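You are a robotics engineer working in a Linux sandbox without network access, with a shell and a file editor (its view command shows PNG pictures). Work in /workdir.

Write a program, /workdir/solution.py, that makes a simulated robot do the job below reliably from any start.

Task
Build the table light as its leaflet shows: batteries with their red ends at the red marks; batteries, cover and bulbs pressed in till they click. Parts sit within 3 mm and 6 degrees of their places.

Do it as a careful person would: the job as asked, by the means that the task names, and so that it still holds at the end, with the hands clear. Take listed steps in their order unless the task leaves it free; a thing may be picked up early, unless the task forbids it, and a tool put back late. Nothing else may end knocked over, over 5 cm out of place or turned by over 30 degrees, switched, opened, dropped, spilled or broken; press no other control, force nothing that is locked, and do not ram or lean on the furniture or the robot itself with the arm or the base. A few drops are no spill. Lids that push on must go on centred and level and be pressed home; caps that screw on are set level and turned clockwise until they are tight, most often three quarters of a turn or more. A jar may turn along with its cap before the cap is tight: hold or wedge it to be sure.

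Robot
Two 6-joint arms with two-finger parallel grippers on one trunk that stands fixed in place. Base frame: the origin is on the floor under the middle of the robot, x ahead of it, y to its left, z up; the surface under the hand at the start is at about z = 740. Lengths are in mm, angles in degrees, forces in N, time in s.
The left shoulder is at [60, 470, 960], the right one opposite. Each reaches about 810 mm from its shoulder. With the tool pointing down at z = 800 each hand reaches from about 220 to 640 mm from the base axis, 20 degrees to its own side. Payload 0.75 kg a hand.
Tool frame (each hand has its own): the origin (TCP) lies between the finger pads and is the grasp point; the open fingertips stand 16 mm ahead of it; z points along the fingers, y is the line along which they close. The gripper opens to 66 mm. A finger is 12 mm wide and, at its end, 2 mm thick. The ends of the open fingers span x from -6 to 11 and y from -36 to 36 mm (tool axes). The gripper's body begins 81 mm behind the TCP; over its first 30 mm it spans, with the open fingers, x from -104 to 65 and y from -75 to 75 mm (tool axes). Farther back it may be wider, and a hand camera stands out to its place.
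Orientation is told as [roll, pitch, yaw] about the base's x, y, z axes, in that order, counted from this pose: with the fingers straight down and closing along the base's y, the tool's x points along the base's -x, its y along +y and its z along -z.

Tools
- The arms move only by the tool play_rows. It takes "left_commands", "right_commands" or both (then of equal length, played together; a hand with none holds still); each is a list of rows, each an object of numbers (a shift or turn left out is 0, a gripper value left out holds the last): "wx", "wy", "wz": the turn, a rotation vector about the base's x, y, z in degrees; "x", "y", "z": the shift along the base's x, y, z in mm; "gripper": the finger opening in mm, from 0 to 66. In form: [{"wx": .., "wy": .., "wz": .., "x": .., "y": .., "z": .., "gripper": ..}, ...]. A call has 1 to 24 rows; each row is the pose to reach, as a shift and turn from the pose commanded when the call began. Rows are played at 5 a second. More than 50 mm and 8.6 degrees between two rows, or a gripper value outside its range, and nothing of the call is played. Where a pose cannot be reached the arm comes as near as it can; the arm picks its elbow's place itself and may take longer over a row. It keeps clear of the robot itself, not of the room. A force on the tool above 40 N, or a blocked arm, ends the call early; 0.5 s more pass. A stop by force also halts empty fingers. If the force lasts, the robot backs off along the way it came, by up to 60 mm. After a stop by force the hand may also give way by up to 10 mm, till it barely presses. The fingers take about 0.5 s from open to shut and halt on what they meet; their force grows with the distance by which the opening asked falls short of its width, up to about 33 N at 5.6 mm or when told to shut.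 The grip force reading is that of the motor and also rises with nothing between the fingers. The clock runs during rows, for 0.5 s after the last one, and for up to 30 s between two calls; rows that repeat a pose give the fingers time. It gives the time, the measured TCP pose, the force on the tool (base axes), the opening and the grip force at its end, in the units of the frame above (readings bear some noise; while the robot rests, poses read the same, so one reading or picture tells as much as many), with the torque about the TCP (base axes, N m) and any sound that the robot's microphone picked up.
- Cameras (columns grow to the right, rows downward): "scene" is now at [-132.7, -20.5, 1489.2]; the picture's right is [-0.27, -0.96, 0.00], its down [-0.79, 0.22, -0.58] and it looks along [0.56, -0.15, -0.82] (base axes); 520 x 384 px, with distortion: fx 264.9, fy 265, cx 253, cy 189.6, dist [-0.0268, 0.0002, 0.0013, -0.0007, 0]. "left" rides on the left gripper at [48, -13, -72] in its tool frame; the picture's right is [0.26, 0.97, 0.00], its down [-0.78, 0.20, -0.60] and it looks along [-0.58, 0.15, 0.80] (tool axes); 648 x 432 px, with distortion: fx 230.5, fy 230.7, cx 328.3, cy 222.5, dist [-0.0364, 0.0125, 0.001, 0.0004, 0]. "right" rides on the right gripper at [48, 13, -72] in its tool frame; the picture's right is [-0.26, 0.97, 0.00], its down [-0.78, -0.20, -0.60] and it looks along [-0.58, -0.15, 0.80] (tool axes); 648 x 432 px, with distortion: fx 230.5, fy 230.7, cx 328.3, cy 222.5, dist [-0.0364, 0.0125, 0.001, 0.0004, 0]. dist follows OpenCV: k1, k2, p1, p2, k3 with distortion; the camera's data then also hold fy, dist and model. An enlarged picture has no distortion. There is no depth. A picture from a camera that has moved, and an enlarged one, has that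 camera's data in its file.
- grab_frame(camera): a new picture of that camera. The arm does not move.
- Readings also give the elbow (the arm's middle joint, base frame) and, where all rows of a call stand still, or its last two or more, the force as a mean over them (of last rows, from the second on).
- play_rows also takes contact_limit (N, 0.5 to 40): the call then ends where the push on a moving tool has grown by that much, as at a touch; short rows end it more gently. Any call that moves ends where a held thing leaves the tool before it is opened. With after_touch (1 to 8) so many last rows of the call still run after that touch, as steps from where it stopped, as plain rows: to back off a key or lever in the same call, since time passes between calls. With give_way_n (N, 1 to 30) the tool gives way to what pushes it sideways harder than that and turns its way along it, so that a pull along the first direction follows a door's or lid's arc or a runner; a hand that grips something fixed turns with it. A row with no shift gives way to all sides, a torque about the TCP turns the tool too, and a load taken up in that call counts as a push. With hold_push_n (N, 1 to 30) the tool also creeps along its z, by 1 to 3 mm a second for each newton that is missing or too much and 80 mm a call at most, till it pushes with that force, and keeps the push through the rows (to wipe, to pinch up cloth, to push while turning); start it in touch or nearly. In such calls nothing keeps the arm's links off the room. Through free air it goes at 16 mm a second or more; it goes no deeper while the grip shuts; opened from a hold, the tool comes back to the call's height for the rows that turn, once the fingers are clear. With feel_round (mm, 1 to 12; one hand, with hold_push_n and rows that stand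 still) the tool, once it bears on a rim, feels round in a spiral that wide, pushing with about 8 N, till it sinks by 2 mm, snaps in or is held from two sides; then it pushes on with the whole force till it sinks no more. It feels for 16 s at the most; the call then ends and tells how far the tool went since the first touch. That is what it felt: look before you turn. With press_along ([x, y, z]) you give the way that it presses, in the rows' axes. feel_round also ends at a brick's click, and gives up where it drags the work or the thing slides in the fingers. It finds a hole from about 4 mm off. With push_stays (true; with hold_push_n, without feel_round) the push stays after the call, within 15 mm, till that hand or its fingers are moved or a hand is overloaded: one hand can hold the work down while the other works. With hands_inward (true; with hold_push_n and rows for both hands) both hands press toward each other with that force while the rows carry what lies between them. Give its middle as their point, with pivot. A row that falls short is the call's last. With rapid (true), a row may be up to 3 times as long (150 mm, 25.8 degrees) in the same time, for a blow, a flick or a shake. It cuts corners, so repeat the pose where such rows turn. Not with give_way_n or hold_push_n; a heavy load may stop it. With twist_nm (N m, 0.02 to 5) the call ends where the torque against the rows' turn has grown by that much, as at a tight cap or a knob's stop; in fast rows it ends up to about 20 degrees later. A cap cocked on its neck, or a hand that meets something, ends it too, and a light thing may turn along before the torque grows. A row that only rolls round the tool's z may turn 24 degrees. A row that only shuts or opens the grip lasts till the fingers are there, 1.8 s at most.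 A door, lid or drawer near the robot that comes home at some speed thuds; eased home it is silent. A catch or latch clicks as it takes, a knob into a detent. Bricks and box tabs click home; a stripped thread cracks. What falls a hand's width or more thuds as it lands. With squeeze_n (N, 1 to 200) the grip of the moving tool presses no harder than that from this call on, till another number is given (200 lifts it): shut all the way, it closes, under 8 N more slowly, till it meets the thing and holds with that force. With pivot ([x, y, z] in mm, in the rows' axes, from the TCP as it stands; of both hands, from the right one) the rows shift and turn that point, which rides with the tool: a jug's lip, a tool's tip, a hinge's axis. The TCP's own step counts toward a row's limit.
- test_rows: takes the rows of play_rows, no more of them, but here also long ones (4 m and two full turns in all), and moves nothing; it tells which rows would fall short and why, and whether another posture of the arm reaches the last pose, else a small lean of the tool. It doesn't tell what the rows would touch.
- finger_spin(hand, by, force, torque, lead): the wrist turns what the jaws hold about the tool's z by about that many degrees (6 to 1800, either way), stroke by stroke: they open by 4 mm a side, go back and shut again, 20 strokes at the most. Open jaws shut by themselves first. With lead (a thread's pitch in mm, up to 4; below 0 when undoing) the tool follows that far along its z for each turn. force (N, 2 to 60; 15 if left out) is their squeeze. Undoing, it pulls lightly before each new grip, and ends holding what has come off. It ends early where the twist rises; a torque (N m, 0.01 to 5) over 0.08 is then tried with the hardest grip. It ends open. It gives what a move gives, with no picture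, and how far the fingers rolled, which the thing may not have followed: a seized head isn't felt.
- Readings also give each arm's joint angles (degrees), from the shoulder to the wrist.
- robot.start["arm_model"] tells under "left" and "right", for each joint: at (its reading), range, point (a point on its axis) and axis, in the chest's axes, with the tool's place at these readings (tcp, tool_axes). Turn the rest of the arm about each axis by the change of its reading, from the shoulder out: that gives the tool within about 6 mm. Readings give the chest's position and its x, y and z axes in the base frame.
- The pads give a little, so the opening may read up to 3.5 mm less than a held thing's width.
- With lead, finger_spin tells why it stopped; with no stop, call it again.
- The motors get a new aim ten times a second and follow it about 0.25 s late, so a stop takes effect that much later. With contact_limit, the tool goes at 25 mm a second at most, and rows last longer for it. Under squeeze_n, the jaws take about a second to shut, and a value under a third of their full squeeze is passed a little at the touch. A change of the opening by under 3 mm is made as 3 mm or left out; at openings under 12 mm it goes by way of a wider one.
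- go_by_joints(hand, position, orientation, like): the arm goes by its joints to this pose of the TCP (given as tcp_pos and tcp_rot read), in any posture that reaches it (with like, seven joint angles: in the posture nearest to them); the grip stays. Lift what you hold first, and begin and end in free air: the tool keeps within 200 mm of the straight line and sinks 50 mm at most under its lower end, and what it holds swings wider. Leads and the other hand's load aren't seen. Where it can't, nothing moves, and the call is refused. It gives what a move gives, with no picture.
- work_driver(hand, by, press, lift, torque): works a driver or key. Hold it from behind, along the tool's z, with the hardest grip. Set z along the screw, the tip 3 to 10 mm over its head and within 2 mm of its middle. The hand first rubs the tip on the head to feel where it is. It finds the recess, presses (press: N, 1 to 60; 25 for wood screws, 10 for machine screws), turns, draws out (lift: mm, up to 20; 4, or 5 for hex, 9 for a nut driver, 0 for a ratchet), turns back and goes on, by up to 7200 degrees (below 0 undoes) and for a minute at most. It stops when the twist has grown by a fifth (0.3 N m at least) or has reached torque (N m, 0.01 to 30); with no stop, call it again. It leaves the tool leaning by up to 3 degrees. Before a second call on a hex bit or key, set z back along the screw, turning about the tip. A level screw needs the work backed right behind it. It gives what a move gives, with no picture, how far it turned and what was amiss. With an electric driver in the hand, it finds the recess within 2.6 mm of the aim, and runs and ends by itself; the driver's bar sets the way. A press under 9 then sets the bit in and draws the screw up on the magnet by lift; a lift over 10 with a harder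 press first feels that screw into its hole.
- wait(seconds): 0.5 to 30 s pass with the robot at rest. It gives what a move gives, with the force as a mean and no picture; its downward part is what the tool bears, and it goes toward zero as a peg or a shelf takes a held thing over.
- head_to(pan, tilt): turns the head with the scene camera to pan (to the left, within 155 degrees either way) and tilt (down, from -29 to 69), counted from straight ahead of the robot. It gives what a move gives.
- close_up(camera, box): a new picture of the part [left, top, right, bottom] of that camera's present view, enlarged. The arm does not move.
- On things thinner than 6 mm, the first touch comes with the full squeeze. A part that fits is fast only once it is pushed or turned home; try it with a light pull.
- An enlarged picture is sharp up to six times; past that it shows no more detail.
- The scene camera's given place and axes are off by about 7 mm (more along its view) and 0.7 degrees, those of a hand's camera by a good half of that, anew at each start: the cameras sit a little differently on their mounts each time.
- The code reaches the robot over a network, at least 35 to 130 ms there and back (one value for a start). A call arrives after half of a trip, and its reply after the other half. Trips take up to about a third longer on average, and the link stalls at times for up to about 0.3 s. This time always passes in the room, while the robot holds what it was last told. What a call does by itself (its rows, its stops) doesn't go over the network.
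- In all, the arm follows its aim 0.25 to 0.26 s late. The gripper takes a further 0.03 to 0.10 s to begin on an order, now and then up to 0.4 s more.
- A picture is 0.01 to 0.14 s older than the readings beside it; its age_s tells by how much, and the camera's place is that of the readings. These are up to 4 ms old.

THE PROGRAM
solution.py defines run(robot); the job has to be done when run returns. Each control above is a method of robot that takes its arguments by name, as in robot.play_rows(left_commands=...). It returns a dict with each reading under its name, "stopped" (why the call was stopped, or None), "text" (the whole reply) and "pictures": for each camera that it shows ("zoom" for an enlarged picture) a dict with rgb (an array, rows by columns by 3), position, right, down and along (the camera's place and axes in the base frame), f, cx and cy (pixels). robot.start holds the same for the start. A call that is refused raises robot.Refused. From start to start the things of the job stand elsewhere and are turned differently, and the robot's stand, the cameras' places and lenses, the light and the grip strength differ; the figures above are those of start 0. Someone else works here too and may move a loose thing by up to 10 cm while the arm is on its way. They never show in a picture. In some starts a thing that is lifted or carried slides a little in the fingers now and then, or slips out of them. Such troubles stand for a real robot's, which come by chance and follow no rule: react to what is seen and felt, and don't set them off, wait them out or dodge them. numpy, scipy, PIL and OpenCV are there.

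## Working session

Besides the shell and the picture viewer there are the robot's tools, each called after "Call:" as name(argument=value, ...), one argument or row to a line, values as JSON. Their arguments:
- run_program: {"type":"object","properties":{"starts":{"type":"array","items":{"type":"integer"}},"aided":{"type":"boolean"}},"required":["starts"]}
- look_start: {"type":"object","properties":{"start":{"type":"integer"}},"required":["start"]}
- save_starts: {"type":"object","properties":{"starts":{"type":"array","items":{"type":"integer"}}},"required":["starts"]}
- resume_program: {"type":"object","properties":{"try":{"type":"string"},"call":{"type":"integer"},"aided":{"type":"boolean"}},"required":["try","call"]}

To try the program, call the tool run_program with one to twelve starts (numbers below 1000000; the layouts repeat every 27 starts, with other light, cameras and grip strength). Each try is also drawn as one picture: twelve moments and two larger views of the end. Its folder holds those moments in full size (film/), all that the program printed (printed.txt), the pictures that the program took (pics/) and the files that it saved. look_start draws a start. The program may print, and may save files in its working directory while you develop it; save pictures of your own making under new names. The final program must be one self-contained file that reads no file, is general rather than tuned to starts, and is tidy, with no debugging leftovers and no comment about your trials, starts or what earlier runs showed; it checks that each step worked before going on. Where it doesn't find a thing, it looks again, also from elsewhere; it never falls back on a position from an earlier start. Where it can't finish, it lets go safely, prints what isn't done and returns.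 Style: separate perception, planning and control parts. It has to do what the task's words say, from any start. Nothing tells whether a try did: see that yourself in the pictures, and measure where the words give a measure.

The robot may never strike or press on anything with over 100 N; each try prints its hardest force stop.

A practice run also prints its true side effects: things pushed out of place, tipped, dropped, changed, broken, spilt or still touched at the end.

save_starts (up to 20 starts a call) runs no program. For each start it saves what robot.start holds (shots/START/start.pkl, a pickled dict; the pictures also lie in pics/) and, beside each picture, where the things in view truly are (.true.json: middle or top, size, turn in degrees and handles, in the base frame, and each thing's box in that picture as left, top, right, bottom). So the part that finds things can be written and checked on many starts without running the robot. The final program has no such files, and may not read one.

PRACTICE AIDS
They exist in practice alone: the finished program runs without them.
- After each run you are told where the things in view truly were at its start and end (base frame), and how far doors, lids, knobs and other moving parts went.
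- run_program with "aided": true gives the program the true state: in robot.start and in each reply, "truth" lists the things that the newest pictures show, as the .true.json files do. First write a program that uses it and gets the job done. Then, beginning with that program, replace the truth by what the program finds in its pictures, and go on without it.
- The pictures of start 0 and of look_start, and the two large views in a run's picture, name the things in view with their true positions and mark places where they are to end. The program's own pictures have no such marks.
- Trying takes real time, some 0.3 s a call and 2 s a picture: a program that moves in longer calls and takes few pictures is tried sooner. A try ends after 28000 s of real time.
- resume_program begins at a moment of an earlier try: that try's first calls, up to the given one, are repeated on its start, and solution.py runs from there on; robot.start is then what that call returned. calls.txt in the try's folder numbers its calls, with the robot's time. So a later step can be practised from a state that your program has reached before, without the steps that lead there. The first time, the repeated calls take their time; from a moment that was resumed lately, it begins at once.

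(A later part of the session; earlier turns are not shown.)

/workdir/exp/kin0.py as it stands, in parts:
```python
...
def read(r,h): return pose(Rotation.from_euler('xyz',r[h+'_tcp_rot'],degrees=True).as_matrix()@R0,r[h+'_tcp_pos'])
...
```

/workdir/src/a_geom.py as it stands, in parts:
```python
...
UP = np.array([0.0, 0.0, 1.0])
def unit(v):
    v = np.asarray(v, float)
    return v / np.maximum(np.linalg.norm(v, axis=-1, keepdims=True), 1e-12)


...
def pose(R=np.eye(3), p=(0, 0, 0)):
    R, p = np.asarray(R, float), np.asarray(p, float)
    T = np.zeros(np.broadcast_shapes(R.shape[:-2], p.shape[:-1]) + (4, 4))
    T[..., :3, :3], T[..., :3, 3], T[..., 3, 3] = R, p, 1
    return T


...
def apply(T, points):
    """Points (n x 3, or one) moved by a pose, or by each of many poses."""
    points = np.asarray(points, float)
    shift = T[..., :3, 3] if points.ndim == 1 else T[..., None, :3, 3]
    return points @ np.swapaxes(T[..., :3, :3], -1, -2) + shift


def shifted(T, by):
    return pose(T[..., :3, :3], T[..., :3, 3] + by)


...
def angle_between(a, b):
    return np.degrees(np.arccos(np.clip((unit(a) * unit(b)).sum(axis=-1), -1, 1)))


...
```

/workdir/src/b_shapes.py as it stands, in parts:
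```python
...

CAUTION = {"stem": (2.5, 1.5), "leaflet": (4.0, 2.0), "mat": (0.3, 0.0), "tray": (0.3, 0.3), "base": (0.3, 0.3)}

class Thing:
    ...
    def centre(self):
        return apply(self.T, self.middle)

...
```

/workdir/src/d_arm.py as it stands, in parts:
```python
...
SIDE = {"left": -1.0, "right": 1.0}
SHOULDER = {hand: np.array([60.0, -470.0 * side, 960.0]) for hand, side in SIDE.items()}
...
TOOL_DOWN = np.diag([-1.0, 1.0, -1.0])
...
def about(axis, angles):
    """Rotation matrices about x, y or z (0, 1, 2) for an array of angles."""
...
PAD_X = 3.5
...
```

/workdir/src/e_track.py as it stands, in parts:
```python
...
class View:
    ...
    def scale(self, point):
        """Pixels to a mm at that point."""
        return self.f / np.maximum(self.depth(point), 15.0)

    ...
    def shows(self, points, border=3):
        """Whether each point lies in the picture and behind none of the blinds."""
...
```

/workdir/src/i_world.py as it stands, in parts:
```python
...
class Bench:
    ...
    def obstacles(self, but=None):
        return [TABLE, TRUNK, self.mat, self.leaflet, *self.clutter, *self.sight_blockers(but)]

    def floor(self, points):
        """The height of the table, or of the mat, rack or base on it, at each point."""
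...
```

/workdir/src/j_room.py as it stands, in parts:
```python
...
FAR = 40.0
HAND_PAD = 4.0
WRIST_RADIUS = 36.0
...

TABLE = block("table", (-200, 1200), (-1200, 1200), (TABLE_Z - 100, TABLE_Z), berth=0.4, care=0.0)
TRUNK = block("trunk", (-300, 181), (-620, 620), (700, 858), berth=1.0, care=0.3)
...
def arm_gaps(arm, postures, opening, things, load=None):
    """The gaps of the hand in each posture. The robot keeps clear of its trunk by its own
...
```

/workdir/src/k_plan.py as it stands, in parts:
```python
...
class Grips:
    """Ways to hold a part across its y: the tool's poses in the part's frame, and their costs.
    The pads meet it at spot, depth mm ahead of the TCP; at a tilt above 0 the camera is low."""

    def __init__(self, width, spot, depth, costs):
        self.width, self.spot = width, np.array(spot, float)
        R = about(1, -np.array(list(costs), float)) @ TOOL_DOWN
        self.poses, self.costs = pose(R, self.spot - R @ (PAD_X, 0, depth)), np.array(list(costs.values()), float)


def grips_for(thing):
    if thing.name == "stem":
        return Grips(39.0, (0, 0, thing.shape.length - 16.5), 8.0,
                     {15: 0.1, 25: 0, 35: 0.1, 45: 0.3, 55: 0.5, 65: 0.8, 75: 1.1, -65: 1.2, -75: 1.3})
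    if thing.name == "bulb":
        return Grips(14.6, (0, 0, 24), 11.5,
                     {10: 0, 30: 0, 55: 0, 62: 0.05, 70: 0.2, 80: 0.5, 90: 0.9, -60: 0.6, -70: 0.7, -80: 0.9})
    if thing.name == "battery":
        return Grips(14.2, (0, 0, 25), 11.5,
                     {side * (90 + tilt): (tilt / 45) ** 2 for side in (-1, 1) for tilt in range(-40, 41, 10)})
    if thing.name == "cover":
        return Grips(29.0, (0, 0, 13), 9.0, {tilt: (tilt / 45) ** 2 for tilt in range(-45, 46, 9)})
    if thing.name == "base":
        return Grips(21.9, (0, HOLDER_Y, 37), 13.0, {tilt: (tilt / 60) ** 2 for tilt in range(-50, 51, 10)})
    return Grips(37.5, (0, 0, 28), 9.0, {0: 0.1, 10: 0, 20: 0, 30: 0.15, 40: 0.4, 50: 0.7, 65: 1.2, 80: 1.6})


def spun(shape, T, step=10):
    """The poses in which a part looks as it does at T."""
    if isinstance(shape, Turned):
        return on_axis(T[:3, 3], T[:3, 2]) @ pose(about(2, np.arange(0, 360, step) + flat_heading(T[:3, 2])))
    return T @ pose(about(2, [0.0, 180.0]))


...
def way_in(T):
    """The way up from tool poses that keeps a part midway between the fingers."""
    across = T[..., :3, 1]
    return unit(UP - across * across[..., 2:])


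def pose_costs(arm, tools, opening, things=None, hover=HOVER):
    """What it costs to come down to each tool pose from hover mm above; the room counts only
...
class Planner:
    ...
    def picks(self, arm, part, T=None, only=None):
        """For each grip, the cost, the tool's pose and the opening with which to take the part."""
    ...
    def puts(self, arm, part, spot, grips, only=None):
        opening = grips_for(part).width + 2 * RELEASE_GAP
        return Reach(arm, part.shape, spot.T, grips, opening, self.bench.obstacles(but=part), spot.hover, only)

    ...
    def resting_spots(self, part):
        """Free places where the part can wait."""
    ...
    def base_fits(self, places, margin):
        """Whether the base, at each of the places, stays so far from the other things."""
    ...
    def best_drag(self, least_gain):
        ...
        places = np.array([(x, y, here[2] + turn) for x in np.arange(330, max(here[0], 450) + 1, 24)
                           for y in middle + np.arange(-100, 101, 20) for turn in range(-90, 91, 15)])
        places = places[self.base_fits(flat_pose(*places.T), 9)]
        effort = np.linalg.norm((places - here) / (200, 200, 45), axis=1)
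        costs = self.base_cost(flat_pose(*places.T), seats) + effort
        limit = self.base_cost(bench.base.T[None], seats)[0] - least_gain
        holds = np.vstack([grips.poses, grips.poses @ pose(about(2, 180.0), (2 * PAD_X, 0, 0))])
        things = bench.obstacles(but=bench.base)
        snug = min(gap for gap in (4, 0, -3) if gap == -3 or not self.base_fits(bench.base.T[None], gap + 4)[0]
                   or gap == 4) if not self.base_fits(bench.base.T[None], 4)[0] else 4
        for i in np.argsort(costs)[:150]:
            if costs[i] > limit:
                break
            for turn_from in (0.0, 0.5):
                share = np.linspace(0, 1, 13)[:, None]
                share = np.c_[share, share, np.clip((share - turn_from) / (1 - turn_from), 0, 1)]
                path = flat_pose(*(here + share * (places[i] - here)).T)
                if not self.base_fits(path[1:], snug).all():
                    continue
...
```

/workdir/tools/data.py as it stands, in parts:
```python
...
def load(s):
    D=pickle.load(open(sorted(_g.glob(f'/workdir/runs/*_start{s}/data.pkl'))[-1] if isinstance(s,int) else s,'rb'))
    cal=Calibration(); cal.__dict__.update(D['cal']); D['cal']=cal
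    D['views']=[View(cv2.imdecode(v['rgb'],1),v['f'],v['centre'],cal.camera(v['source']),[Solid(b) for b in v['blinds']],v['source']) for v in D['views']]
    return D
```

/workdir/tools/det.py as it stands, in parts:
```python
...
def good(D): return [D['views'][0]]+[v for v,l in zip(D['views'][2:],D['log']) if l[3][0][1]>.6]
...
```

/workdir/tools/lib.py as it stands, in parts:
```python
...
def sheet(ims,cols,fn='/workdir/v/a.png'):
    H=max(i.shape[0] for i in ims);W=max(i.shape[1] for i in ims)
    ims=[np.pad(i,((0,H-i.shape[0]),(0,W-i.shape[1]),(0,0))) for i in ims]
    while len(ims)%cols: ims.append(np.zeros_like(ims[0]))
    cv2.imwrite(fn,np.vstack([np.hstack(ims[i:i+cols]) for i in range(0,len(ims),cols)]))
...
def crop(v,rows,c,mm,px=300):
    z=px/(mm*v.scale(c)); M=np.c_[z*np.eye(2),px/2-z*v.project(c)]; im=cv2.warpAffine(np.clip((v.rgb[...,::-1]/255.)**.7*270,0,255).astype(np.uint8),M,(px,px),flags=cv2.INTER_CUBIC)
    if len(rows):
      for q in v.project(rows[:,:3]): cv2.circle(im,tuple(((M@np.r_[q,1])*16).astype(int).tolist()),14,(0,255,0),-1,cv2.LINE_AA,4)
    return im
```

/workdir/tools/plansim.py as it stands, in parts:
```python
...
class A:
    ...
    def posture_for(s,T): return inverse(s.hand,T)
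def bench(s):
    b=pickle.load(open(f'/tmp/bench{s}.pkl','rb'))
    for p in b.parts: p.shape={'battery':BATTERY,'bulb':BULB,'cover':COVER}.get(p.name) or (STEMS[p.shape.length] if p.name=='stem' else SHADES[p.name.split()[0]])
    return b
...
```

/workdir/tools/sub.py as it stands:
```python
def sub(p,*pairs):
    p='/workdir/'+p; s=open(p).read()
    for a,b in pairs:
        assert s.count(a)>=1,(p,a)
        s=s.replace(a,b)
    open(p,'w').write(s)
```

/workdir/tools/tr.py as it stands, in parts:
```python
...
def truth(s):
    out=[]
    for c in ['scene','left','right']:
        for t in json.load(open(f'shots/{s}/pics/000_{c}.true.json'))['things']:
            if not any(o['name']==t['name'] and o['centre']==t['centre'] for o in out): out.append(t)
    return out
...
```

```bash
cd /workdir && cat src/m_control.py exp/surv.py exp/dog.py tools/build.sh tools/lib.py tools/data.py tools/det.py tools/plansim.py tools/mock1.py tools/sub.py tools/tr.py
```

```text
# ======================================================================================
# Control, part 1: moving a soft arm
# ======================================================================================

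# A joint rests short of its aim, by LAG_UP after it went up and by LAG_DOWN after it went down.
LAG_UP = np.array([0.25, -0.35, -0.05, 0.25, 0.2, 0.4])
LAG_DOWN = np.array([-0.3, -1.6, -1.2, -0.2, -0.2, -0.35])
STIFFNESS = np.array([3.5, 3.8, 4.5, 1.0, 2.2, 0.5])  # N m for a degree
STEP_NOISE = np.array([0.06, 0.13, 0.13, 0.12, 0.12, 0.12])


class Trouble(Exception):
    """A step did not go as planned."""


class Arm:
    """One arm: what it reads, what it is told, and where that truly puts the tool."""

    def __init__(self, robot, hand, calibration):
        self.robot, self.hand, self.calibration = robot, hand, calibration
        self.take(robot.start)
        self.said_mount = inv(forward(hand, self.q)) @ said_pose(robot.start["pictures"][hand])
        self.aim, self.slack, self.opening = self.q.copy(), np.zeros(6), FULL_OPENING
        self.clicks, self.load = 0, None

    def take(self, reply):
        self.reply, self.q = reply, read_posture(reply, self.hand)
        self.width = reply[self.hand + "_width"]
        self.force = np.array(reply[self.hand + "_ft_force"], float)

    @property
    def offsets(self):
        return self.calibration.offsets(self.hand)

    @property
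    def mount(self):
        return self.said_mount @ self.calibration.mount_error(self.hand)

    @property
    def tool(self):
        return self.tool_at(self.q)

    def tool_at(self, q):
        return forward(self.hand, q + self.offsets)

    def posture_for(self, T):
        return inverse(self.hand, T) - self.offsets

    def reset_to(self, q):
        """Goes to a posture by the robot's own way, which leaves no doubt about the aim."""
        T = forward(self.hand, q)
        turn = Rotation.from_matrix(T[:3, :3] @ TOOL_DOWN).as_euler("xyz", degrees=True)
        before = self.q
        self.take(self.robot.go_by_joints(hand=self.hand, position=T[:3, 3].tolist(), orientation=turn.tolist(),
                                          like=np.insert(q, 2, 0.0).tolist()))
        self.aim, self.slack = np.array(q, float), np.clip(self.q - before, -1, 1)

    def play(self, aims, opening=None, **options):
        """Plays one row for each aim. Raises Trouble if the arm is stopped or falls short."""
        self.opening = self.opening if opening is None else float(np.clip(opening, 0, FULL_OPENING))
        for first in range(0, len(aims), 24):
            part, origin = aims[first:first + 24], forward(self.hand, self.aim)
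            rows = [dict(zip(("x", "y", "z", "wx", "wy", "wz"), twist_between(origin, T).tolist()))
                    for T in forward(self.hand, np.array(part))]
            if opening is not None:
                rows = [dict(row, gripper=self.opening) for row in rows]
            self.take(self.robot.play_rows(**{self.hand + "_commands": rows}, **options))
            self.clicks += "click" in self.reply["text"]
            short = [key for key in self.reply if "out of reach" in key]
            if self.reply["stopped"] or short:
                self.aim, self.slack = self.q.copy(), np.zeros(6)
                raise Trouble(self.reply["stopped"] or short[0])
            for aim in part:
                self.slack = np.clip(self.slack + 2 * (aim - self.aim) / (LAG_UP - LAG_DOWN), -1, 1)
                self.aim = np.array(aim)

    def follow(self, postures, opening=None, speed=44.0, rest=0):
        """Moves through the postures at up to speed mm a row, aiming ahead by the joints' lag."""
        slack, aims, at = self.slack, [], self.q
        for goal in postures:
            for q in in_steps(self.hand, [at, goal], speed, 7.0 * speed / 44)[1:]:
                slack = np.clip(slack + 3 * (q - at) / (LAG_UP - LAG_DOWN), -1, 1)
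                aims.append(q + LAG_DOWN + (slack + 1) / 2 * (LAG_UP - LAG_DOWN))
                at = q
            aims.append(aims[-1])
        aims = in_steps(self.hand, [self.aim, *aims[:-1]], *((140, 24) if speed > 50 else (49, 8.4)))[1:]
        self.play([*aims, *[aims[-1]] * rest], opening, **({"rapid": True} if speed > 50 else {}))

    def set_opening(self, opening):
        self.play([self.aim] * 3, opening)
LIMIT=900
import pickle
def run(robot):
    cal=Calibration(); eyes=Eyes(robot,cal); arms={h:Arm(robot,h,cal) for h in SIDE}; D=dict(views=[],truth=[])
    def keep(v): D['views'].append(dict(rgb=cv2.imencode('.png',v.rgb)[1],f=v.f,centre=v.centre,source=v.source,blinds=[b.corners for b in v.blinds]))
    class R:
        start=robot.start
        def __getattr__(s,k): return getattr(robot,k)
        def close_up(s,**k):
            r=robot.close_up(**k); D['truth']+=r.get('truth',[]); return r
    eyes.robot=R()
    try:
        for a in arms.values(): a.reset_to(PARKED)
        eyes.aim_head(); v=eyes.overview(); keep(v); D['whole']=eyes.whole
        base,f=find_base(v); y=base.T[1,3]
        tray,f2=find_mat(v,'tray',TRAY,y+np.arange(190,350,60)); mat,f3=find_mat(v,'mat',MAT,y-np.arange(190,350,60))
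        marks=[base,tray,mat]
        for t,g in zip(marks,(f,f2,f3)): cal.add_landmark(t.name,t.T); cal.sight(v,t.name,g)
        cal.solve()
        keep(eyes.from_head([(base.T[0,3]+dx,y+dy,z) for dx,z in((120,740),(380,1000)) for dy in(-270,270)]))
        roof=block('roof',(150,760),(-700,700),(700,875)); wall=block('wall',(base.T[0,3]+170,1000),(y-300,y+300),(700,1200))
        things=[roof,wall,TRUNK]
        for h,a in arms.items():
            side=tray if h=='left' else mat
            spots=apply(side.T,[(x,y_,10) for x in range(-200,201,40) for y_ in range(-160,161,40)]); seen=np.zeros(len(spots))
            plan=[(side,(0,0),330,20),(base,(0,0),260,45),(side,(110,0),290,30),(side,(-130,0),290,30),(base,(0,0),230,55),(side,(0,0),300,35)]
            for thing,(x,y_),d,lean in plan:
                tgt=apply(thing.T,[x,y_,15]); q=np.vstack([viewpoints(a,tgt,d*k,-UP,lean) for k in(1,1.25)])
                if len(q): q=q[arm_gaps(a,q,66,things).min(axis=1)>0]
                if not len(q): continue
                eye=(a.tool_at(q)@a.mount)[:,:3,3]; ray=eye[:,None]-spots
                cover=in_sight(a,q,spots,66)*np.clip((unit(ray)[...,2]-.6)/.3,0,1)
                score=np.array([cal.gain((h,x,forward(h,x)@a.said_mount),tgt,thing.name) for x in q])-np.abs(q-a.q).max(axis=1)/100
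                if thing is side: score+=20*(cover*.3**seen).mean(axis=1)
                i=score.argmax(); seen+=cover[i]; q=q[i]
                way,room=route(a,q,things,66); a.follow(way,speed=90,rest=1)
                pts=spots if thing is side else apply(base.T,base.corners)
                v=eyes.from_hand(a,np.vstack([tgt,pts[in_sight(a,a.q[None],pts,66)[0]]]),0.55); keep(v); out=[]
                for t in sorted(marks,key=lambda t:t is not thing):
                    v.T=cal.camera(v.source); t.T=cal.landmark(t.name)
                    if len(visible_edges(v,t.shape,t.T))<50 or v.scale(t.centre)<.7: continue
                    dbt=cal.doubt(v.source,t.centre,t.name)
                    g=track(t,[v],(),dbt*2); g=align(t,[v],(),dbt*2+spread(3,3,3,1,1,1),2,g.T)
                    out.append((t.name,round(g.share,2),g.count,np.round(twist_between(t.T,g.T,t.centre),1).tolist()))
                    if g.share>.6 and g.count>50: cal.sight(v,t.name,g); cal.solve()
                D.setdefault('log',[]).append((h,np.round(q).tolist(),round(room),out))
            D[h]=seen
            way,room=route(a,PARKED,things,66); a.follow(way,speed=90)
    finally:
        D['cal']=dict(slot=cal.slot,value=cal.value,cov=cal.cov); D['mount']={h:a.said_mount for h,a in arms.items()}
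        pickle.dump(D,open('data.pkl','wb'))

_run=run
def run(robot):
    import signal,threading,os,sys
    def boom(*a): raise TimeoutError('watchdog')
    try: signal.signal(signal.SIGALRM,boom); signal.alarm(LIMIT)
    except Exception as e: print('no alarm',e)
    def die(): print('watchdog kill'); sys.stdout.flush(); os._exit(3)
    t=threading.Timer(LIMIT+30,die); t.daemon=True; t.start()
    try: _run(robot)
    finally: t.cancel(); signal.alarm(0)
#!/bin/sh
# build.sh [exp files...]: sources + extras + watchdog -> solution.py
cd /workdir; cat src/*.py "$@" exp/dog.py > solution.py; python3 -m py_compile solution.py
import glob as _g,pickle,sys,json,time,os
for _f in sorted(_g.glob('/workdir/src/*.py')): exec(compile(open(_f).read(),_f,'exec'))
np.set_printoptions(precision=2,suppress=True,linewidth=170)
sys.path.insert(0,'/workdir/tools')
def draw(view,rows_list,scale=1,box=None):
    im=cv2.resize(view.rgb[...,::-1],None,fx=scale,fy=scale,interpolation=cv2.INTER_CUBIC)
    for rows,c in zip(rows_list,[(0,255,0),(255,255,0),(255,0,255),(0,255,255)]*19):
        if len(rows):
            for p in view.project(rows[:,:3]):
                if np.abs(p).max()<1e4: cv2.circle(im,tuple((((p+.5)*scale-.5)*16).astype(int).tolist()),10,c,-1,cv2.LINE_AA,4)
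    if box is not None: x0,y0,x1,y1=(np.maximum(np.array(box),0)*scale).astype(int); im=im[y0:y1,x0:x1]
    return im
def sheet(ims,cols,fn='/workdir/v/a.png'):
    H=max(i.shape[0] for i in ims);W=max(i.shape[1] for i in ims)
    ims=[np.pad(i,((0,H-i.shape[0]),(0,W-i.shape[1]),(0,0))) for i in ims]
    while len(ims)%cols: ims.append(np.zeros_like(ims[0]))
    cv2.imwrite(fn,np.vstack([np.hstack(ims[i:i+cols]) for i in range(0,len(ims),cols)]))
def mkview(p):
    U,_,V=np.linalg.svd(np.c_[p['right'],p['down'],p['along']])
    return View(p['rgb'],p['f'],(p['cx'],p['cy']),pose(U@V,p['position']))
def crop(v,rows,c,mm,px=300):
    z=px/(mm*v.scale(c)); M=np.c_[z*np.eye(2),px/2-z*v.project(c)]; im=cv2.warpAffine(np.clip((v.rgb[...,::-1]/255.)**.7*270,0,255).astype(np.uint8),M,(px,px),flags=cv2.INTER_CUBIC)
    if len(rows):
      for q in v.project(rows[:,:3]): cv2.circle(im,tuple(((M@np.r_[q,1])*16).astype(int).tolist()),14,(0,255,0),-1,cv2.LINE_AA,4)
    return im
exec(open('/workdir/tools/lib.py').read())
def load(s):
    D=pickle.load(open(sorted(_g.glob(f'/workdir/runs/*_start{s}/data.pkl'))[-1] if isinstance(s,int) else s,'rb'))
    cal=Calibration(); cal.__dict__.update(D['cal']); D['cal']=cal
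    D['views']=[View(cv2.imdecode(v['rgb'],1),v['f'],v['centre'],cal.camera(v['source']),[Solid(b) for b in v['blinds']],v['source']) for v in D['views']]
    return D
exec(open('/workdir/tools/data.py').read())
def leaf(D):
    t,f=find_leaflet(D['views'][1]); D['lshare']=f.share; return t
def mkbench(D):
    c=D['cal']; return Bench(*[Thing(n,sh,c.landmark(n)) for n,sh in(('base',BASE),('tray',TRAY),('mat',MAT))],leaf(D))
def good(D): return [D['views'][0]]+[v for v,l in zip(D['views'][2:],D['log']) if l[3][0][1]>.6]
def truths(D):
    T={}
    for t in D['truth']:
        k=[k for k,u in T.items() if u['name']==t['name'] and np.linalg.norm(np.subtract(u['centre'],t['centre']))<8]
        if not k: T[len(T)]=t
    return list(T.values())
if __name__=='__main__':
  for s in map(int,sys.argv[1:]):
    D=load(s); b=mkbench(D); t0=time.time(); rej=[]; S=Search(b,good(D))
    0 and print('  ',round(D['lshare'],2),flat_place(b.leaflet.T).round(),''.join(str(x)[0] for y in read_leaflet(D['views'][1],b.leaflet) or ['--'] for x in y),np.round(np.polyfit(*read_leaflet.d,1)[0],2),end=' '); [setattr(c,'credit',1) for c in S.find_cover()]; S.find_clutter(); 0 and print([(*c.centre[:2].round().tolist(),*c.shape.bounds[0,:2,1].round().tolist()) for c in b.clutter])
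    for k in KINDS.values():
        if 'shade' in k.name: S.find(k,1); rej+=S.rejected
    for k,n in(('stem',5),('battery',2),('bulb',5)): S.find(KINDS[k],n); rej+=S.rejected
    TT=truths(D); out=[]; off=np.median([min((np.subtract(t['centre'],p.centre) for t in TT),key=np.linalg.norm) for p in b.parts],axis=0)
    for p in b.parts[1:]:
        t=min(TT,key=lambda t:np.linalg.norm(t['centre']-p.centre-off)); e=np.linalg.norm(t['centre']-p.centre-off); tl=angle_between(UP,p.T[:3,2])
        if 'shade' in p.name: tl=min(tl,180-tl)
        bad=e>9 or abs(tl-t['tilt'])>7 or abs(max(t['size'])-p.shape.length)>3 or p.credit<.45
        if 'batt' in p.name: bad=p.credit<.45
        if bad: out.append(f"{p.name}{p.shape.length:.0f} {p.dbg} e{e:.0f} tilt{tl:.0f}/{t['tilt']} {t['name']} {p.centre.round()}")
    print(s,len(b.parts),f'{time.time()-t0:.0f}s off',off.round(),'min',min(round(p.credit,2) for p in b.parts),out,'REJ',[(p.name,p.dbg) for p in rej if p.credit>.3])
    pickle.dump(b,open(f'/tmp/bench{s}.pkl','wb')); pickle.dump([(p.name,getattr(p.shape,'length',0),p.T) for p in b.parts],open(f'/tmp/parts{s}.pkl','wb'))
"""kinematic walk through the whole job on saved benches"""
exec(open('/workdir/tools/lib.py').read())
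class A:
    def __init__(s,h): s.hand,s.offsets,s.q=h,np.zeros(6),READY
    def tool_at(s,q): return forward(s.hand,q)
    def posture_for(s,T): return inverse(s.hand,T)
def bench(s):
    b=pickle.load(open(f'/tmp/bench{s}.pkl','rb'))
    for p in b.parts: p.shape={'battery':BATTERY,'bulb':BULB,'cover':COVER}.get(p.name) or (STEMS[p.shape.length] if p.name=='stem' else SHADES[p.name.split()[0]])
    return b
for s in map(int,sys.argv[1:]):
    b=bench(s); steps=building_steps(list(SHADES),[60.,80.,100.,80.,60.]); b.seats=sum(steps,[]); P=Planner({h:A(h) for h in SIDE},b); t0=time.time()
    out=[f'{s}: {flat_place(b.base.T).round()} c{P.base_cost(b.base.T[None],b.seats)[0]:.0f}']
    for k in range(3):
        d=P.best_drag(2.5)
        if not d: break
        b.move_base(d[2][-1]); out.append(f'drag {d[0].hand[0]} {flat_place(b.base.T).round()} c{P.base_cost(b.base.T[None],b.seats)[0]:.0f}')
    out.append(f'({time.time()-t0:.0f}s)\n   ')
    for step in steps:
        for n in range(12):
            free=[x for x in step if not x.part and not(x.on and not x.on.part)]; sp=lambda p:[P.spot_of(x) for x in free if x.shape is p.shape]; parts=[p for p in b.loose if sp(p)]
            if not parts: break
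            m=P.best_move(parts,sp,lambda p,x:x.T[2,3]/20+p.shape.length/20 if p.name!='cover' else 0); tag=''
            if not m: m=P.best_relay(parts,sp); tag='RELAY'
            if not m:
                m=next((x for x in(P.best_move([o],lambda p:P.resting_spots(p)[::1 if p.name=='stem' else 23]) for o in P.in_the_way(parts)) if x),None); tag='CLEAR'
            if not m: out.append(f'!!STUCK {[(p.name,p.centre.round().tolist()) for p in parts]}'); break
            c=m.cost-(0 if tag or m.part.name=='cover' else m.spot.T[2,3]/20+m.part.shape.length/20); G=inv(m.part.T)@m.tool
            out.append(f'{tag}{m.part.name[:3]}{m.arm.hand[0].upper()}{c:.1f}'); m.part.T=m.spot.T
            if m.spot.seat: m.spot.seat.part=m.part
    print(' '.join(out),f'{time.time()-t0:.0f}s',flush=True)
"""dry run: kinematic arms, real scene tiles of runs/007_start6, blank hand pictures"""
src=open('/workdir/tools/mock0.py').read(); a=src.index('for st in sys.argv'); exec(src[:a])
S=pickle.load(open('/workdir/runs/007_start6/survey.pkl','rb'))
class M(Mock):
    k=0
    def grab_frame(s,camera): return s.rep(pictures=S[0]['pictures']) if camera=='scene' else Mock.grab_frame(s,camera)
    def close_up(s,camera,box):
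        assert all(isinstance(b,int) for b in box)
        if camera!='scene': return Mock.close_up(s,camera,box)
        s.k+=1; return s.rep(pictures=S[1+s.k%(len(S)-1)]['pictures'])
m=M(6); G={}; exec(open('/workdir/solution.py').read(),G); os.makedirs('/tmp/mock',exist_ok=True); os.chdir('/tmp/mock'); t=time.time(); G['run'](m); print('mock calls',m.n,'sim',round(m.t),'cpu',round(time.time()-t,1))
def sub(p,*pairs):
    p='/workdir/'+p; s=open(p).read()
    for a,b in pairs:
        assert s.count(a)>=1,(p,a)
        s=s.replace(a,b)
    open(p,'w').write(s)
import json,sys
def truth(s):
    out=[]
    for c in ['scene','left','right']:
        for t in json.load(open(f'shots/{s}/pics/000_{c}.true.json'))['things']:
            if not any(o['name']==t['name'] and o['centre']==t['centre'] for o in out): out.append(t)
    return out
if __name__=='__main__':
  for s in range(30):
    T=truth(s)
    print(s,len(T),end=': ')
    for t in sorted(T,key=lambda t:t['name'].split()[-1]):
        n=t['name'].split()
        print(n[0][:2]+n[-1][:2],'%d,%d,%d'%tuple(t['centre']),('y%d'%t['yaw'] if 'base' in t['name'] else ''),('T%d'%t['tilt'] if t['tilt'] and t['tilt']!=86 else ''),end='|',sep=' ')
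    print()
```

```bash
cd /workdir && ls /tmp/bench*.pkl; cat > /tmp/far.py <<'E'
exec(open('/workdir/tools/lib.py').read())
from tr import truth
for s in range(27):
    out=[]
    if os.path.exists(f'/tmp/bench{s}.pkl'):
        b=pickle.load(open(f'/tmp/bench{s}.pkl','rb'))
        for p in b.parts:
            d={h:np.linalg.norm((p.centre-SHOULDER[h])[:2]) for h in SIDE}; h=min(d,key=d.get)
            ax=p.T[:3,2]; a=angle_between(ax*[1,1,0],(p.centre-SHOULDER[h])*[1,1,0])
            if d[h]>615: out.append(f"{p.name[-5:]} {p.centre.round().astype(int).tolist()} {h[0]}{d[h]:.0f} t{angle_between(ax,UP):.0f} a{a:.0f}")
    else:
        for t in truth(s):
            c=np.array(t['centre']); d={h:np.linalg.norm((c-SHOULDER[h])[:2]) for h in SIDE}; h=min(d,key=d.get)
            if d[h]>615 and any(k in t['name'] for k in('stem','bulb','shade')): out.append(f"*{t['name'][-5:]} {c.round().astype(int).tolist()} {h[0]}{d[h]:.0f} t{t['tilt']}")
    print(s,' | '.join(out))
E
python3 /tmp/far.py
```

```text
/tmp/bench0.pkl
/tmp/bench1.pkl
/tmp/bench10.pkl
/tmp/bench11.pkl
/tmp/bench13.pkl
/tmp/bench2.pkl
/tmp/bench3.pkl
/tmp/bench4.pkl
/tmp/bench5.pkl
/tmp/bench6.pkl
/tmp/bench7.pkl
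/tmp/bench8.pkl
/tmp/bench9.pkl
0 stem [636, -14, 770] r735 t1 a159 | ttery [609, 44, 755] l694 t91 a16 | ttery [636, 199, 751] l636 t104 a4 | bulb [514, 28, 755] l633 t84 a28
1 
2 
3 cover [643, -225, 761] r632 t2 a91 | shade [651, -131, 769] r681 t2 a61 | ttery [666, 237, 754] l650 t89 a144 | bulb [673, 397, 756] l617 t84 a156
4 
5 
6 
7 
8 
9 bulb [579, 112, 748] l630 t83 a89
10 ttery [571, 90, 755] l637 t92 a16
11 shade [604, -155, 769] r628 t1 a71
12 
13 cover [582, -115, 756] r631 t9 a51 | bulb [613, 198, 755] l616 t82 a108
14 
15 * bulb [637, 161, 747] l655 t86
16 * bulb [588, 42, 747] l680 t86
17 * bulb [579, 76, 747] l652 t86
18 * stem [633, 235, 788] l619 t0 | * bulb [600, 154, 755] l626 t86
19 * stem [684, 329, 780] l640 t0 | *shade [634, -107, 764] r679 t14 | * bulb [667, 264, 755] l641 t86
20 
21 * stem [661, 244, 798] l642 t0 | *shade [658, -304, 768] r621 t0 | *shade [671, -237, 768] r654 t0 | * stem [641, 150, 778] l663 t0
22 * bulb [656, 194, 755] l657 t86
23 *shade [655, -290, 768] r622 t0 | * stem [620, 91, 788] l676 t0 | * stem [673, 303, 778] l635 t0
24 *shade [650, -282, 768] r619 t0 | * stem [652, 275, 788] l623 t0 | * bulb [561, 111, 755] l616 t86 | * bulb [661, 192, 755] l662 t86
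25 
26 *shade [634, -162, 768] r651 t0 | * stem [633, 180, 780] l642 t0
```

```bash
cd /workdir && python3 - <<'E'
exec(open('tools/sub.py').read())
sub('src/b_shapes.py',('CAUTION = {"stem": (2.5, 1.5), "leaflet": (4.0, 2.0), "mat": (0.3, 0.0), "tray": (0.3, 0.3), "base": (0.3, 0.3)}',
 'CAUTION = {"stem": (2.0, 1.5), "leaflet": (3.0, 2.0), "mat": (-1.5, 0.3), "tray": (-1.0, 0.4), "base": (0.0, 0.3)}'))
sub('src/j_room.py',('HAND_PAD = 4.0','HAND_PAD = 6.0'),('berth=0.4, care=0.0','berth=-1.5, care=0.3'))
sub('src/k_plan.py',('''    The pads meet it at spot, depth mm ahead of the TCP; at a tilt above 0 the camera is low."""

    def __init__(self, width, spot, depth, costs):
        self.width, self.spot = width, np.array(spot, float)
        R = about(1, -np.array(list(costs), float)) @ TOOL_DOWN
        self.poses, self.costs = pose(R, self.spot - R @ (PAD_X, 0, depth)), np.array(list(costs.values()), float)
''','''    The pads meet it at spot, depth mm ahead of the TCP; at a tilt above 0 the camera is low.
    A thin part that lies is taken by the lower corner of the fingertips."""

    def __init__(self, width, spot, depth, squeeze, costs):
        self.width, self.spot, self.squeeze = width, np.array(spot, float), squeeze
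        tilts, self.costs = np.array(list(costs.items()), float).T
        R = about(1, -tilts) @ TOOL_DOWN
        corner = 2.6 * np.sign(tilts) * np.cos(np.radians(tilts)) * (np.abs(tilts) > 35) * (width < 20)
        self.poses = pose(R, self.spot - R[..., 0] * (PAD_X - corner)[:, None] - R[..., 2] * depth)
'''),
('thing.shape.length - 16.5), 8.0,','thing.shape.length - 16.5), 8.0, 25,'),
('''(0, 0, 24), 11.5,
                     {10: 0, 30: 0, 55: 0, 62: 0.05, 70: 0.2, 80: 0.5, 90: 0.9, -60: 0.6, -70: 0.7, -80: 0.9})''','''(0, 0, 24), 11.2, 200,
                     {10: 0, 30: 0, 45: 0.1, 55: 0, 62: 0.05, 70: 0.2, 80: 0.5, 90: 0.9, 105: 1, 120: 1, 135: 1.2,
                      -45: 0.7, -60: 0.6, -70: 0.7, -80: 0.9, -105: 1, -120: 1, -135: 1.2})'''),
('(0, 0, 25), 11.5,','(0, 0, 25), 11.2, 200,'),('range(-40, 41, 10)','range(-50, 51, 10)'),
('(0, 0, 13), 9.0,','(0, 0, 13), 9.0, 200,'),('37), 13.0,','37), 13.0, 200,'),('(0, 0, 28), 9.0,','(0, 0, 28), 9.0, 12,'),
('''        snug = min(gap for gap in (4, 0, -3) if gap == -3 or not self.base_fits(bench.base.T[None], gap + 4)[0]
                   or gap == 4) if not self.base_fits(bench.base.T[None], 4)[0] else 4
''','''        snug = next((gap for gap in (4, 0) if self.base_fits(bench.base.T[None], gap)[0]), -3)
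'''))
sub('tools/plansim.py',("    for p in b.parts: p.shape=","""    for t in b.parts+[b.base,b.tray,b.mat,b.leaflet]: t.berth,t.care=CAUTION.get(t.name,(.6,.5))
    for p in b.parts:
        c=apply(p.T,p.corners); g=(c[:,2]-b.floor(c)).min()
        if abs(g)<3.5: p.T=shifted(p.T,-g*UP)
    for p in b.parts: p.shape="""),("tag='CLEAR'","tag='CLEAR'; m=m if n<len(step)+3 else None"),("for s in map(int,sys.argv[1:]):","for s in map(int,sys.argv[1:] if __name__=='__main__' else ()):"))
E
(timeout 550 python3 tools/plansim.py 0 2 4 6 8 10 > /tmp/p1.txt 2>&1 &  timeout 550 python3 tools/plansim.py 1 3 5 7 9 11 13 > /tmp/p2.txt 2>&1; wait); cat /tmp/p1.txt /tmp/p2.txt
```

```text
0: [ 514. -184.  163.] c29 drag r [ 402. -109. -167.] c12 (1s)
    CLEARsteL0.2 !!STUCK [('battery', [609.0, 44.0, 755.0]), ('battery', [636.0, 199.0, 753.0])] covR0.3 steR0.1 steL0.8 steL0.9 steR0.5 CLEARbatL2.7 !!STUCK [('stem', [636.0, -14.0, 770.0])] bulL1.9 bulL2.4 RELAYbulR5.4 bulR0.9 RELAYbulL7.0 bulL1.4 bluR0.2 purR0.2 yelR0.5 greR0.2 26s
2: [ 498.   14. -148.] c12 drag r [ 402.    7. -178.] c3 (1s)
    batL0.7 CLEARsteL0.1 batL1.0 covR0.9 steL0.1 steL0.4 steL0.1 steL0.2 steL0.2 bulL1.2 bulL1.4 bulL2.2 !!STUCK [('bulb', [276.0, 240.0, 747.0]), ('bulb', [421.0, 170.0, 747.0])] bluR0.2 redR0.7 purR0.2 yelR0.6 greR0.2 20s
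4: [551. -28.  94.] c26 (8s)
    RELAYbatL5.8 batR2.7 !!STUCK [('battery', [577.0, 272.0, 755.0])] CLEARbluR0.1 !!STUCK [('cover', [346.0, -214.0, 759.0])] steL0.2 steR1.1 steL0.2 steL1.4 steL0.5 bulL1.2 bulL1.4 bulL2.6 bulL2.8 !!STUCK [('bulb', [406.0, 215.0, 755.0])] redR0.3 yelR0.4 greR0.5 purR4.0 RELAYbluR3.0 bluL0.4 31s
6: [ 356.   32. -162.] c2 (0s)
    batL0.6 covR0.7 steL0.1 steL0.3 steL0.1 steL0.2 CLEARbulL1.1 !!STUCK [('stem', [614.0, 358.0, 756.0])] bulL1.0 bulL2.5 bulL1.5 bulL4.2 bluR0.3 redR0.6 purR0.2 greR0.3 13s
8: [ 358.   16. -163.] c2 (0s)
    batL0.8 batL0.8 covR0.7 steL0.1 steL0.2 steL0.2 steL0.2 steL2.6 bulL1.1 bulL1.9 bulL1.9 bulL2.8 bulL3.2 bluR0.3 redR0.9 purR0.2 yelR0.3 greR0.2 20s
10: [ 438. -118.   -1.] c11 drag r [354. -62.  -1.] c5 (1s)
    batL1.2 batL3.9 covR0.7 steL0.2 steL0.3 steR0.1 steL0.2 steL0.1 bulL1.4 bulL2.0 bulL1.6 !!STUCK [('bulb', [410.0, 89.0, 755.0]), ('bulb', [467.0, 105.0, 755.0])] redR0.4 bluR0.4 yelR0.2 purR0.3 greR0.5 22s
1: [365. -33. 170.] c3 (0s)
    batL0.6 batL1.6 covR0.5 steL0.1 steL0.2 steL0.1 steL1.1 !!STUCK [('stem', [231.0, 139.0, 758.0])] bulL1.2 bulL1.8 !!STUCK [('bulb', [242.0, 64.0, 747.0]), ('bulb', [358.0, 93.0, 755.0]), ('bulb', [332.0, 327.0, 755.0])] bluR0.2 yelR0.2 purR0.5 greR0.4 15s
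3: [ 558.   14. -178.] c28 drag l [ 474.   16. -163.] c5 (0s)
    batL1.2 batL1.8 covR1.5 steL0.2 steL0.2 steL0.4 steL0.3 !!STUCK [('stem', [419.0, 156.0, 758.0])] bulL1.1 bulL1.3 bulL2.6 bulL2.8 bluR0.2 purR0.3 greR0.4 yelR1.7 12s
5: [458. -25. -23.] c5 drag l [378.  13. -23.] c2 (1s)
    batL0.7 batL1.1 covR0.5 steL0.1 steL0.2 steL0.1 steL0.1 !!STUCK [('stem', [501.0, 433.0, 755.0])] bulL1.1 bulL1.5 bulL1.7 bulL2.3 redR0.5 bluR1.2 yelR0.4 purR0.4 16s
7: [392. -17.  54.] c5 drag r [330. -16.  69.] c2 (1s)
    batL0.7 batL1.0 covR0.5 steL0.1 steL0.2 steL0.1 steL0.4 steL3.6 bulL1.1 bulL1.3 bulL3.2 !!STUCK [('bulb', [379.0, 373.0, 755.0]), ('bulb', [329.0, 361.0, 749.0])] redR0.2 bluR0.7 yelR0.2 purR0.8 greR0.2 20s
9: [ 369.  -22. -141.] c2 (0s)
    batL0.6 batL1.0 covR0.6 steL0.1 steL0.2 steL0.3 steL0.4 steL0.3 bulL1.4 bulL1.8 bulL1.7 bulL3.3 !!STUCK [('bulb', [341.0, 145.0, 755.0])] bluR0.2 redR0.5 purR0.3 greR0.2 !!STUCK [('yellow shade', [225.0, -425.0, 764.0])] 19s
11: [499.  22.  33.] c13 drag r [378.  31.  63.] c3 (1s)
    batL1.0 batL1.2 covR0.8 steL0.2 steL0.1 steL0.1 steL0.1 !!STUCK [('stem', [282.0, 308.0, 757.0])] bulL0.9 bulL1.2 bulL2.2 bulL2.1 yelR0.4 purR0.5 greR0.3 RELAYbluR3.5 bluL0.7 20s
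13: [518.  43. 144.] c10 drag l [ 450.  -33. -171.] c5 (1s)
    batL1.1 CLEARsteL0.1 batL2.4 covR1.6 steL0.2 steL0.3 steL1.3 steL0.4 !!STUCK [('stem', [397.0, 163.0, 757.0])] bulL1.1 bulL1.7 bulL1.7 bulL1.6 bluR0.2 redR1.0 purR0.3 greR0.3 17s
```

```bash
cd /workdir && python3 - <<'E'
exec(open('tools/sub.py').read())
sub('tools/plansim.py',("for s in map(int,sys.argv[1:] if",'''def why(P,p,sp):
    b=P.bench; g=grips_for(p); th=b.obstacles(but=p); o=f'\\n      {p.name} {p.centre.round()} axis {p.T[:3,2].round(2)} '
    for a in P.arms.values():
        tools=(spun(p.shape,p.T)[None]@g.poses[:,None]).reshape(-1,4,4); c=pose_costs(a,tools,0); k=np.isfinite(c)
        if not k.any(): continue
        room=np.min([arm_gaps(a,a.posture_for(shifted(tools[k],h*way_in(tools[k]))),g.width+5,th) for h in(0,11,25,45)],axis=0); i=room.min(axis=1).argmax()
        pk=np.isfinite(P.picks(a,p)[0]); pt=np.isfinite(np.min([P.puts(a,p,x,g.poses).costs for x in sp(p)],axis=0))
        o+=f"{a.hand}: ik{k.sum()} {th[room[i].argmin()].name} {room[i].min():.1f} pick {np.flatnonzero(pk)} put {np.flatnonzero(pt)}; "
    return o+f'rest {len(P.resting_spots(p))}\\n   '
for s in map(int,sys.argv[1:] if'''),("out.append(f'!!STUCK {[(p.name,p.centre.round().tolist()) for p in parts]}')","out.append('!!'+''.join(why(P,p,sp) for p in parts))"),
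("print(' '.join(out),","print(' '.join(o for o in out if os.environ.get('ALL') or o[:3] not in('bat','ste','bul','cov','red','blu','pur','yel','gre')),"))
E
cat > tools/ps.sh <<'E'
#!/bin/bash
# plansim on many starts, two at a time
cd /workdir; printf '%s\n' "$@" | timeout 570 xargs -P2 -I{} sh -c 'OMP_NUM_THREADS=1 python3 tools/plansim.py {} > /tmp/ps{}.txt 2>&1'; for s in "$@"; do cat /tmp/ps$s.txt | grep -v '^ *$'; done
E
chmod +x tools/ps.sh; tools/ps.sh 0 1 2 3 4 5 6 7 9 10 11 13
```

```text
0: [ 514. -184.  163.] c29 drag r [ 402. -109. -167.] c12 (1s)
    CLEARsteL0.2 !!
      battery [609.  44. 755.] axis [ 0.93 -0.38 -0.02] left: ik11 tray 2.5 pick [20 21] put []; rest 408
      battery [636. 199. 753.] axis [ 0.85 -0.47 -0.25] left: ik25 tray 5.1 pick [19] put []; rest 376
    CLEARbatL2.7 !!
      stem [636. -14. 770.] axis [-0.01 -0.02  1.  ] rest 5
    RELAYbulR5.4 RELAYbulL7.0 25s
1: [365. -33. 170.] c3 (0s)
    !!
      stem [231. 139. 758.] axis [-0.99  0.01  0.13] left: ik55 trunk -18.2 pick [] put []; right: ik12 trunk -30.4 pick [] put [0 1 2 3 4 5 6]; rest 5
    !!
      bulb [242.  64. 747.] axis [0.1  0.99 0.05] left: ik88 table -0.1 pick [] put [ 0  1  2  3  4  5  6  7 11 12 13 14]; right: ik34 base -3.4 pick [] put [ 0  1  2  3  4  5  6  7 11 12 13 14]; rest 496
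      bulb [358.  93. 755.] axis [ 0.99 -0.13  0.08] left: ik76 tray -1.1 pick [] put [ 0  1  2  3  4  5  6  7 11 12 13 14]; right: ik20 tray -1.5 pick [] put [ 0  1  2  3  4  5  6  7 11 12 13 14]; rest 496
      bulb [332. 327. 755.] axis [ 0.99 -0.07  0.11] left: ik94 tray -0.3 pick [] put [ 0  1  2  3  4  5  6  7 11 12 13 14]; rest 496
    17s
2: [ 498.   14. -148.] c12 drag r [ 402.    7. -178.] c3 (1s)
    CLEARsteL0.1 !!
      bulb [276. 240. 747.] axis [ 0.46 -0.89  0.09] left: ik95 tray -0.1 pick [] put [ 0  1  2  3  4  5  6  7 11 12 13 14]; rest 648
      bulb [421. 170. 747.] axis [ 0.97 -0.23  0.02] left: ik70 tray -0.1 pick [] put [ 0  1  2  3  4  5  6  7 11 12 13 14]; rest 680
    22s
3: [ 558.   14. -178.] c28 drag l [ 474.   16. -163.] c5 (0s)
    !!
      stem [419. 156. 758.] axis [ 0.01 -0.99  0.13] left: ik29 table 12.8 pick [5 6 7 8] put []; right: ik1 base -19.5 pick [] put []; rest 5
    12s
4: [551. -28.  94.] c26 (7s)
    RELAYbatL5.8 !!
      battery [577. 272. 755.] axis [ 0.98  0.18 -0.03] left: ik68 tray 3.4 pick [ 4  5  6  7  8  9 15 16 17 18 19 20] put []; rest 440
    CLEARbluR0.1 !!
      cover [ 346. -214.  759.] axis [-0.01  0.03  1.  ] right: ik22 mat 7.6 pick [ 1  2  3  4  5  6  7  8  9 10] put []; rest 96
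    !!
      bulb [406. 215. 755.] axis [ 0.11 -0.99  0.08] left: ik93 tray -2.6 pick [] put []; rest 584
    RELAYbluR3.0 29s
5: [458. -25. -23.] c5 drag l [378.  13. -23.] c2 (1s)
    !!
      stem [501. 433. 755.] axis [-0.03  0.99  0.14] left: ik60 clutter -6.8 pick [] put [0 1 2 3 4 5 6 7]; rest 5
    17s
6: [ 356.   32. -162.] c2 (0s)
    CLEARbulL1.1 !!
      stem [614. 358. 756.] axis [ 0.97 -0.05  0.24] rest 5
    15s
7: [392. -17.  54.] c5 drag r [330. -16.  69.] c2 (1s)
    !!
      bulb [379. 373. 755.] axis [ 0.08 -0.99  0.08] left: ik114 tray -2.0 pick [] put [0 1 2]; rest 576
      bulb [329. 361. 749.] axis [-0.87  0.49  0.06] left: ik80 tray -8.2 pick [] put [0 1 2]; rest 576
    20s
9: [ 369.  -22. -141.] c2 (0s)
    !!
      bulb [341. 145. 755.] axis [-0.95  0.3   0.1 ] left: ik89 tray -3.9 pick [] put [ 0  1  2  3  4  5  6  7 11 12 13 14]; right: ik5 tray -4.2 pick [] put [ 0  1  2  3  4  5  6  7 11 12 13 14]; rest 536
    !!
      yellow shade [ 225. -425.  764.] axis [-0.2  -0.14  0.97] right: ik16 trunk -9.9 pick [] put [1 2 3]; rest 64
    19s
10: [ 438. -118.   -1.] c11 drag r [354. -62.  -1.] c5 (1s)
    !!
      bulb [410.  89. 755.] axis [ 0.38 -0.92  0.11] left: ik55 tray -0.5 pick [] put [ 0  1  2  3  4  5  6  7 11 12 13 14]; right: ik21 stem -2.0 pick [] put [ 0  1  2  3  4  5  6  7 11 12 13 14]; rest 536
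      bulb [467. 105. 755.] axis [-0.43 -0.9   0.05] left: ik61 tray -0.0 pick [] put [ 0  1  2  3  4  5  6  7 11 12 13]; right: ik9 tray -3.4 pick [] put [ 0  1  2  3  4  5  6  7 11 12 13 14]; rest 552
    25s
11: [499.  22.  33.] c13 drag r [378.  31.  63.] c3 (1s)
    !!
      stem [282. 308. 757.] axis [-0.99 -0.02  0.15] left: ik39 trunk 7.8 pick [8] put [0 1 2]; rest 5
    RELAYbluR3.5 21s
13: [518.  43. 144.] c10 drag l [ 450.  -33. -171.] c5 (1s)
    CLEARsteL0.1 !!
      stem [397. 163. 757.] axis [-0.02 -1.    0.08] left: ik28 table 11.5 pick [5 6 7 8] put []; right: ik8 cover -10.6 pick [] put [0 1 2]; rest 5
    16s
```

```bash
cd /workdir && cat > /tmp/c.py <<'E'
__name__='x'
exec(open('/workdir/tools/det.py').read())
L=[(1,242,64),(1,358,93),(1,332,327),(2,276,240),(2,421,170),(4,406,215),(7,379,373),(7,329,361),(9,341,145),(10,410,89),(10,467,105),(1,231,139),(5,501,433),(6,614,358),(0,636,-14),(9,225,-425),(0,636,199),(3,419,156),(13,397,163),(11,282,308)]
ims=[]
for s,x,y in L:
    D=load(s); c=np.array([x,y,752.]); V=[v for v in good(D) if v.shows(c).all()]
    v=max(V,key=lambda v:v.scale(c)*unit(v.eye-c)[2]**3); im=crop(v,[],c,150,290); cv2.putText(im,f'{s} {x},{y}',(3,14),0,.5,(0,0,255),1); ims.append(im)
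sheet(ims,5)
E
python3 /tmp/c.py
```

```text
(no output)
```

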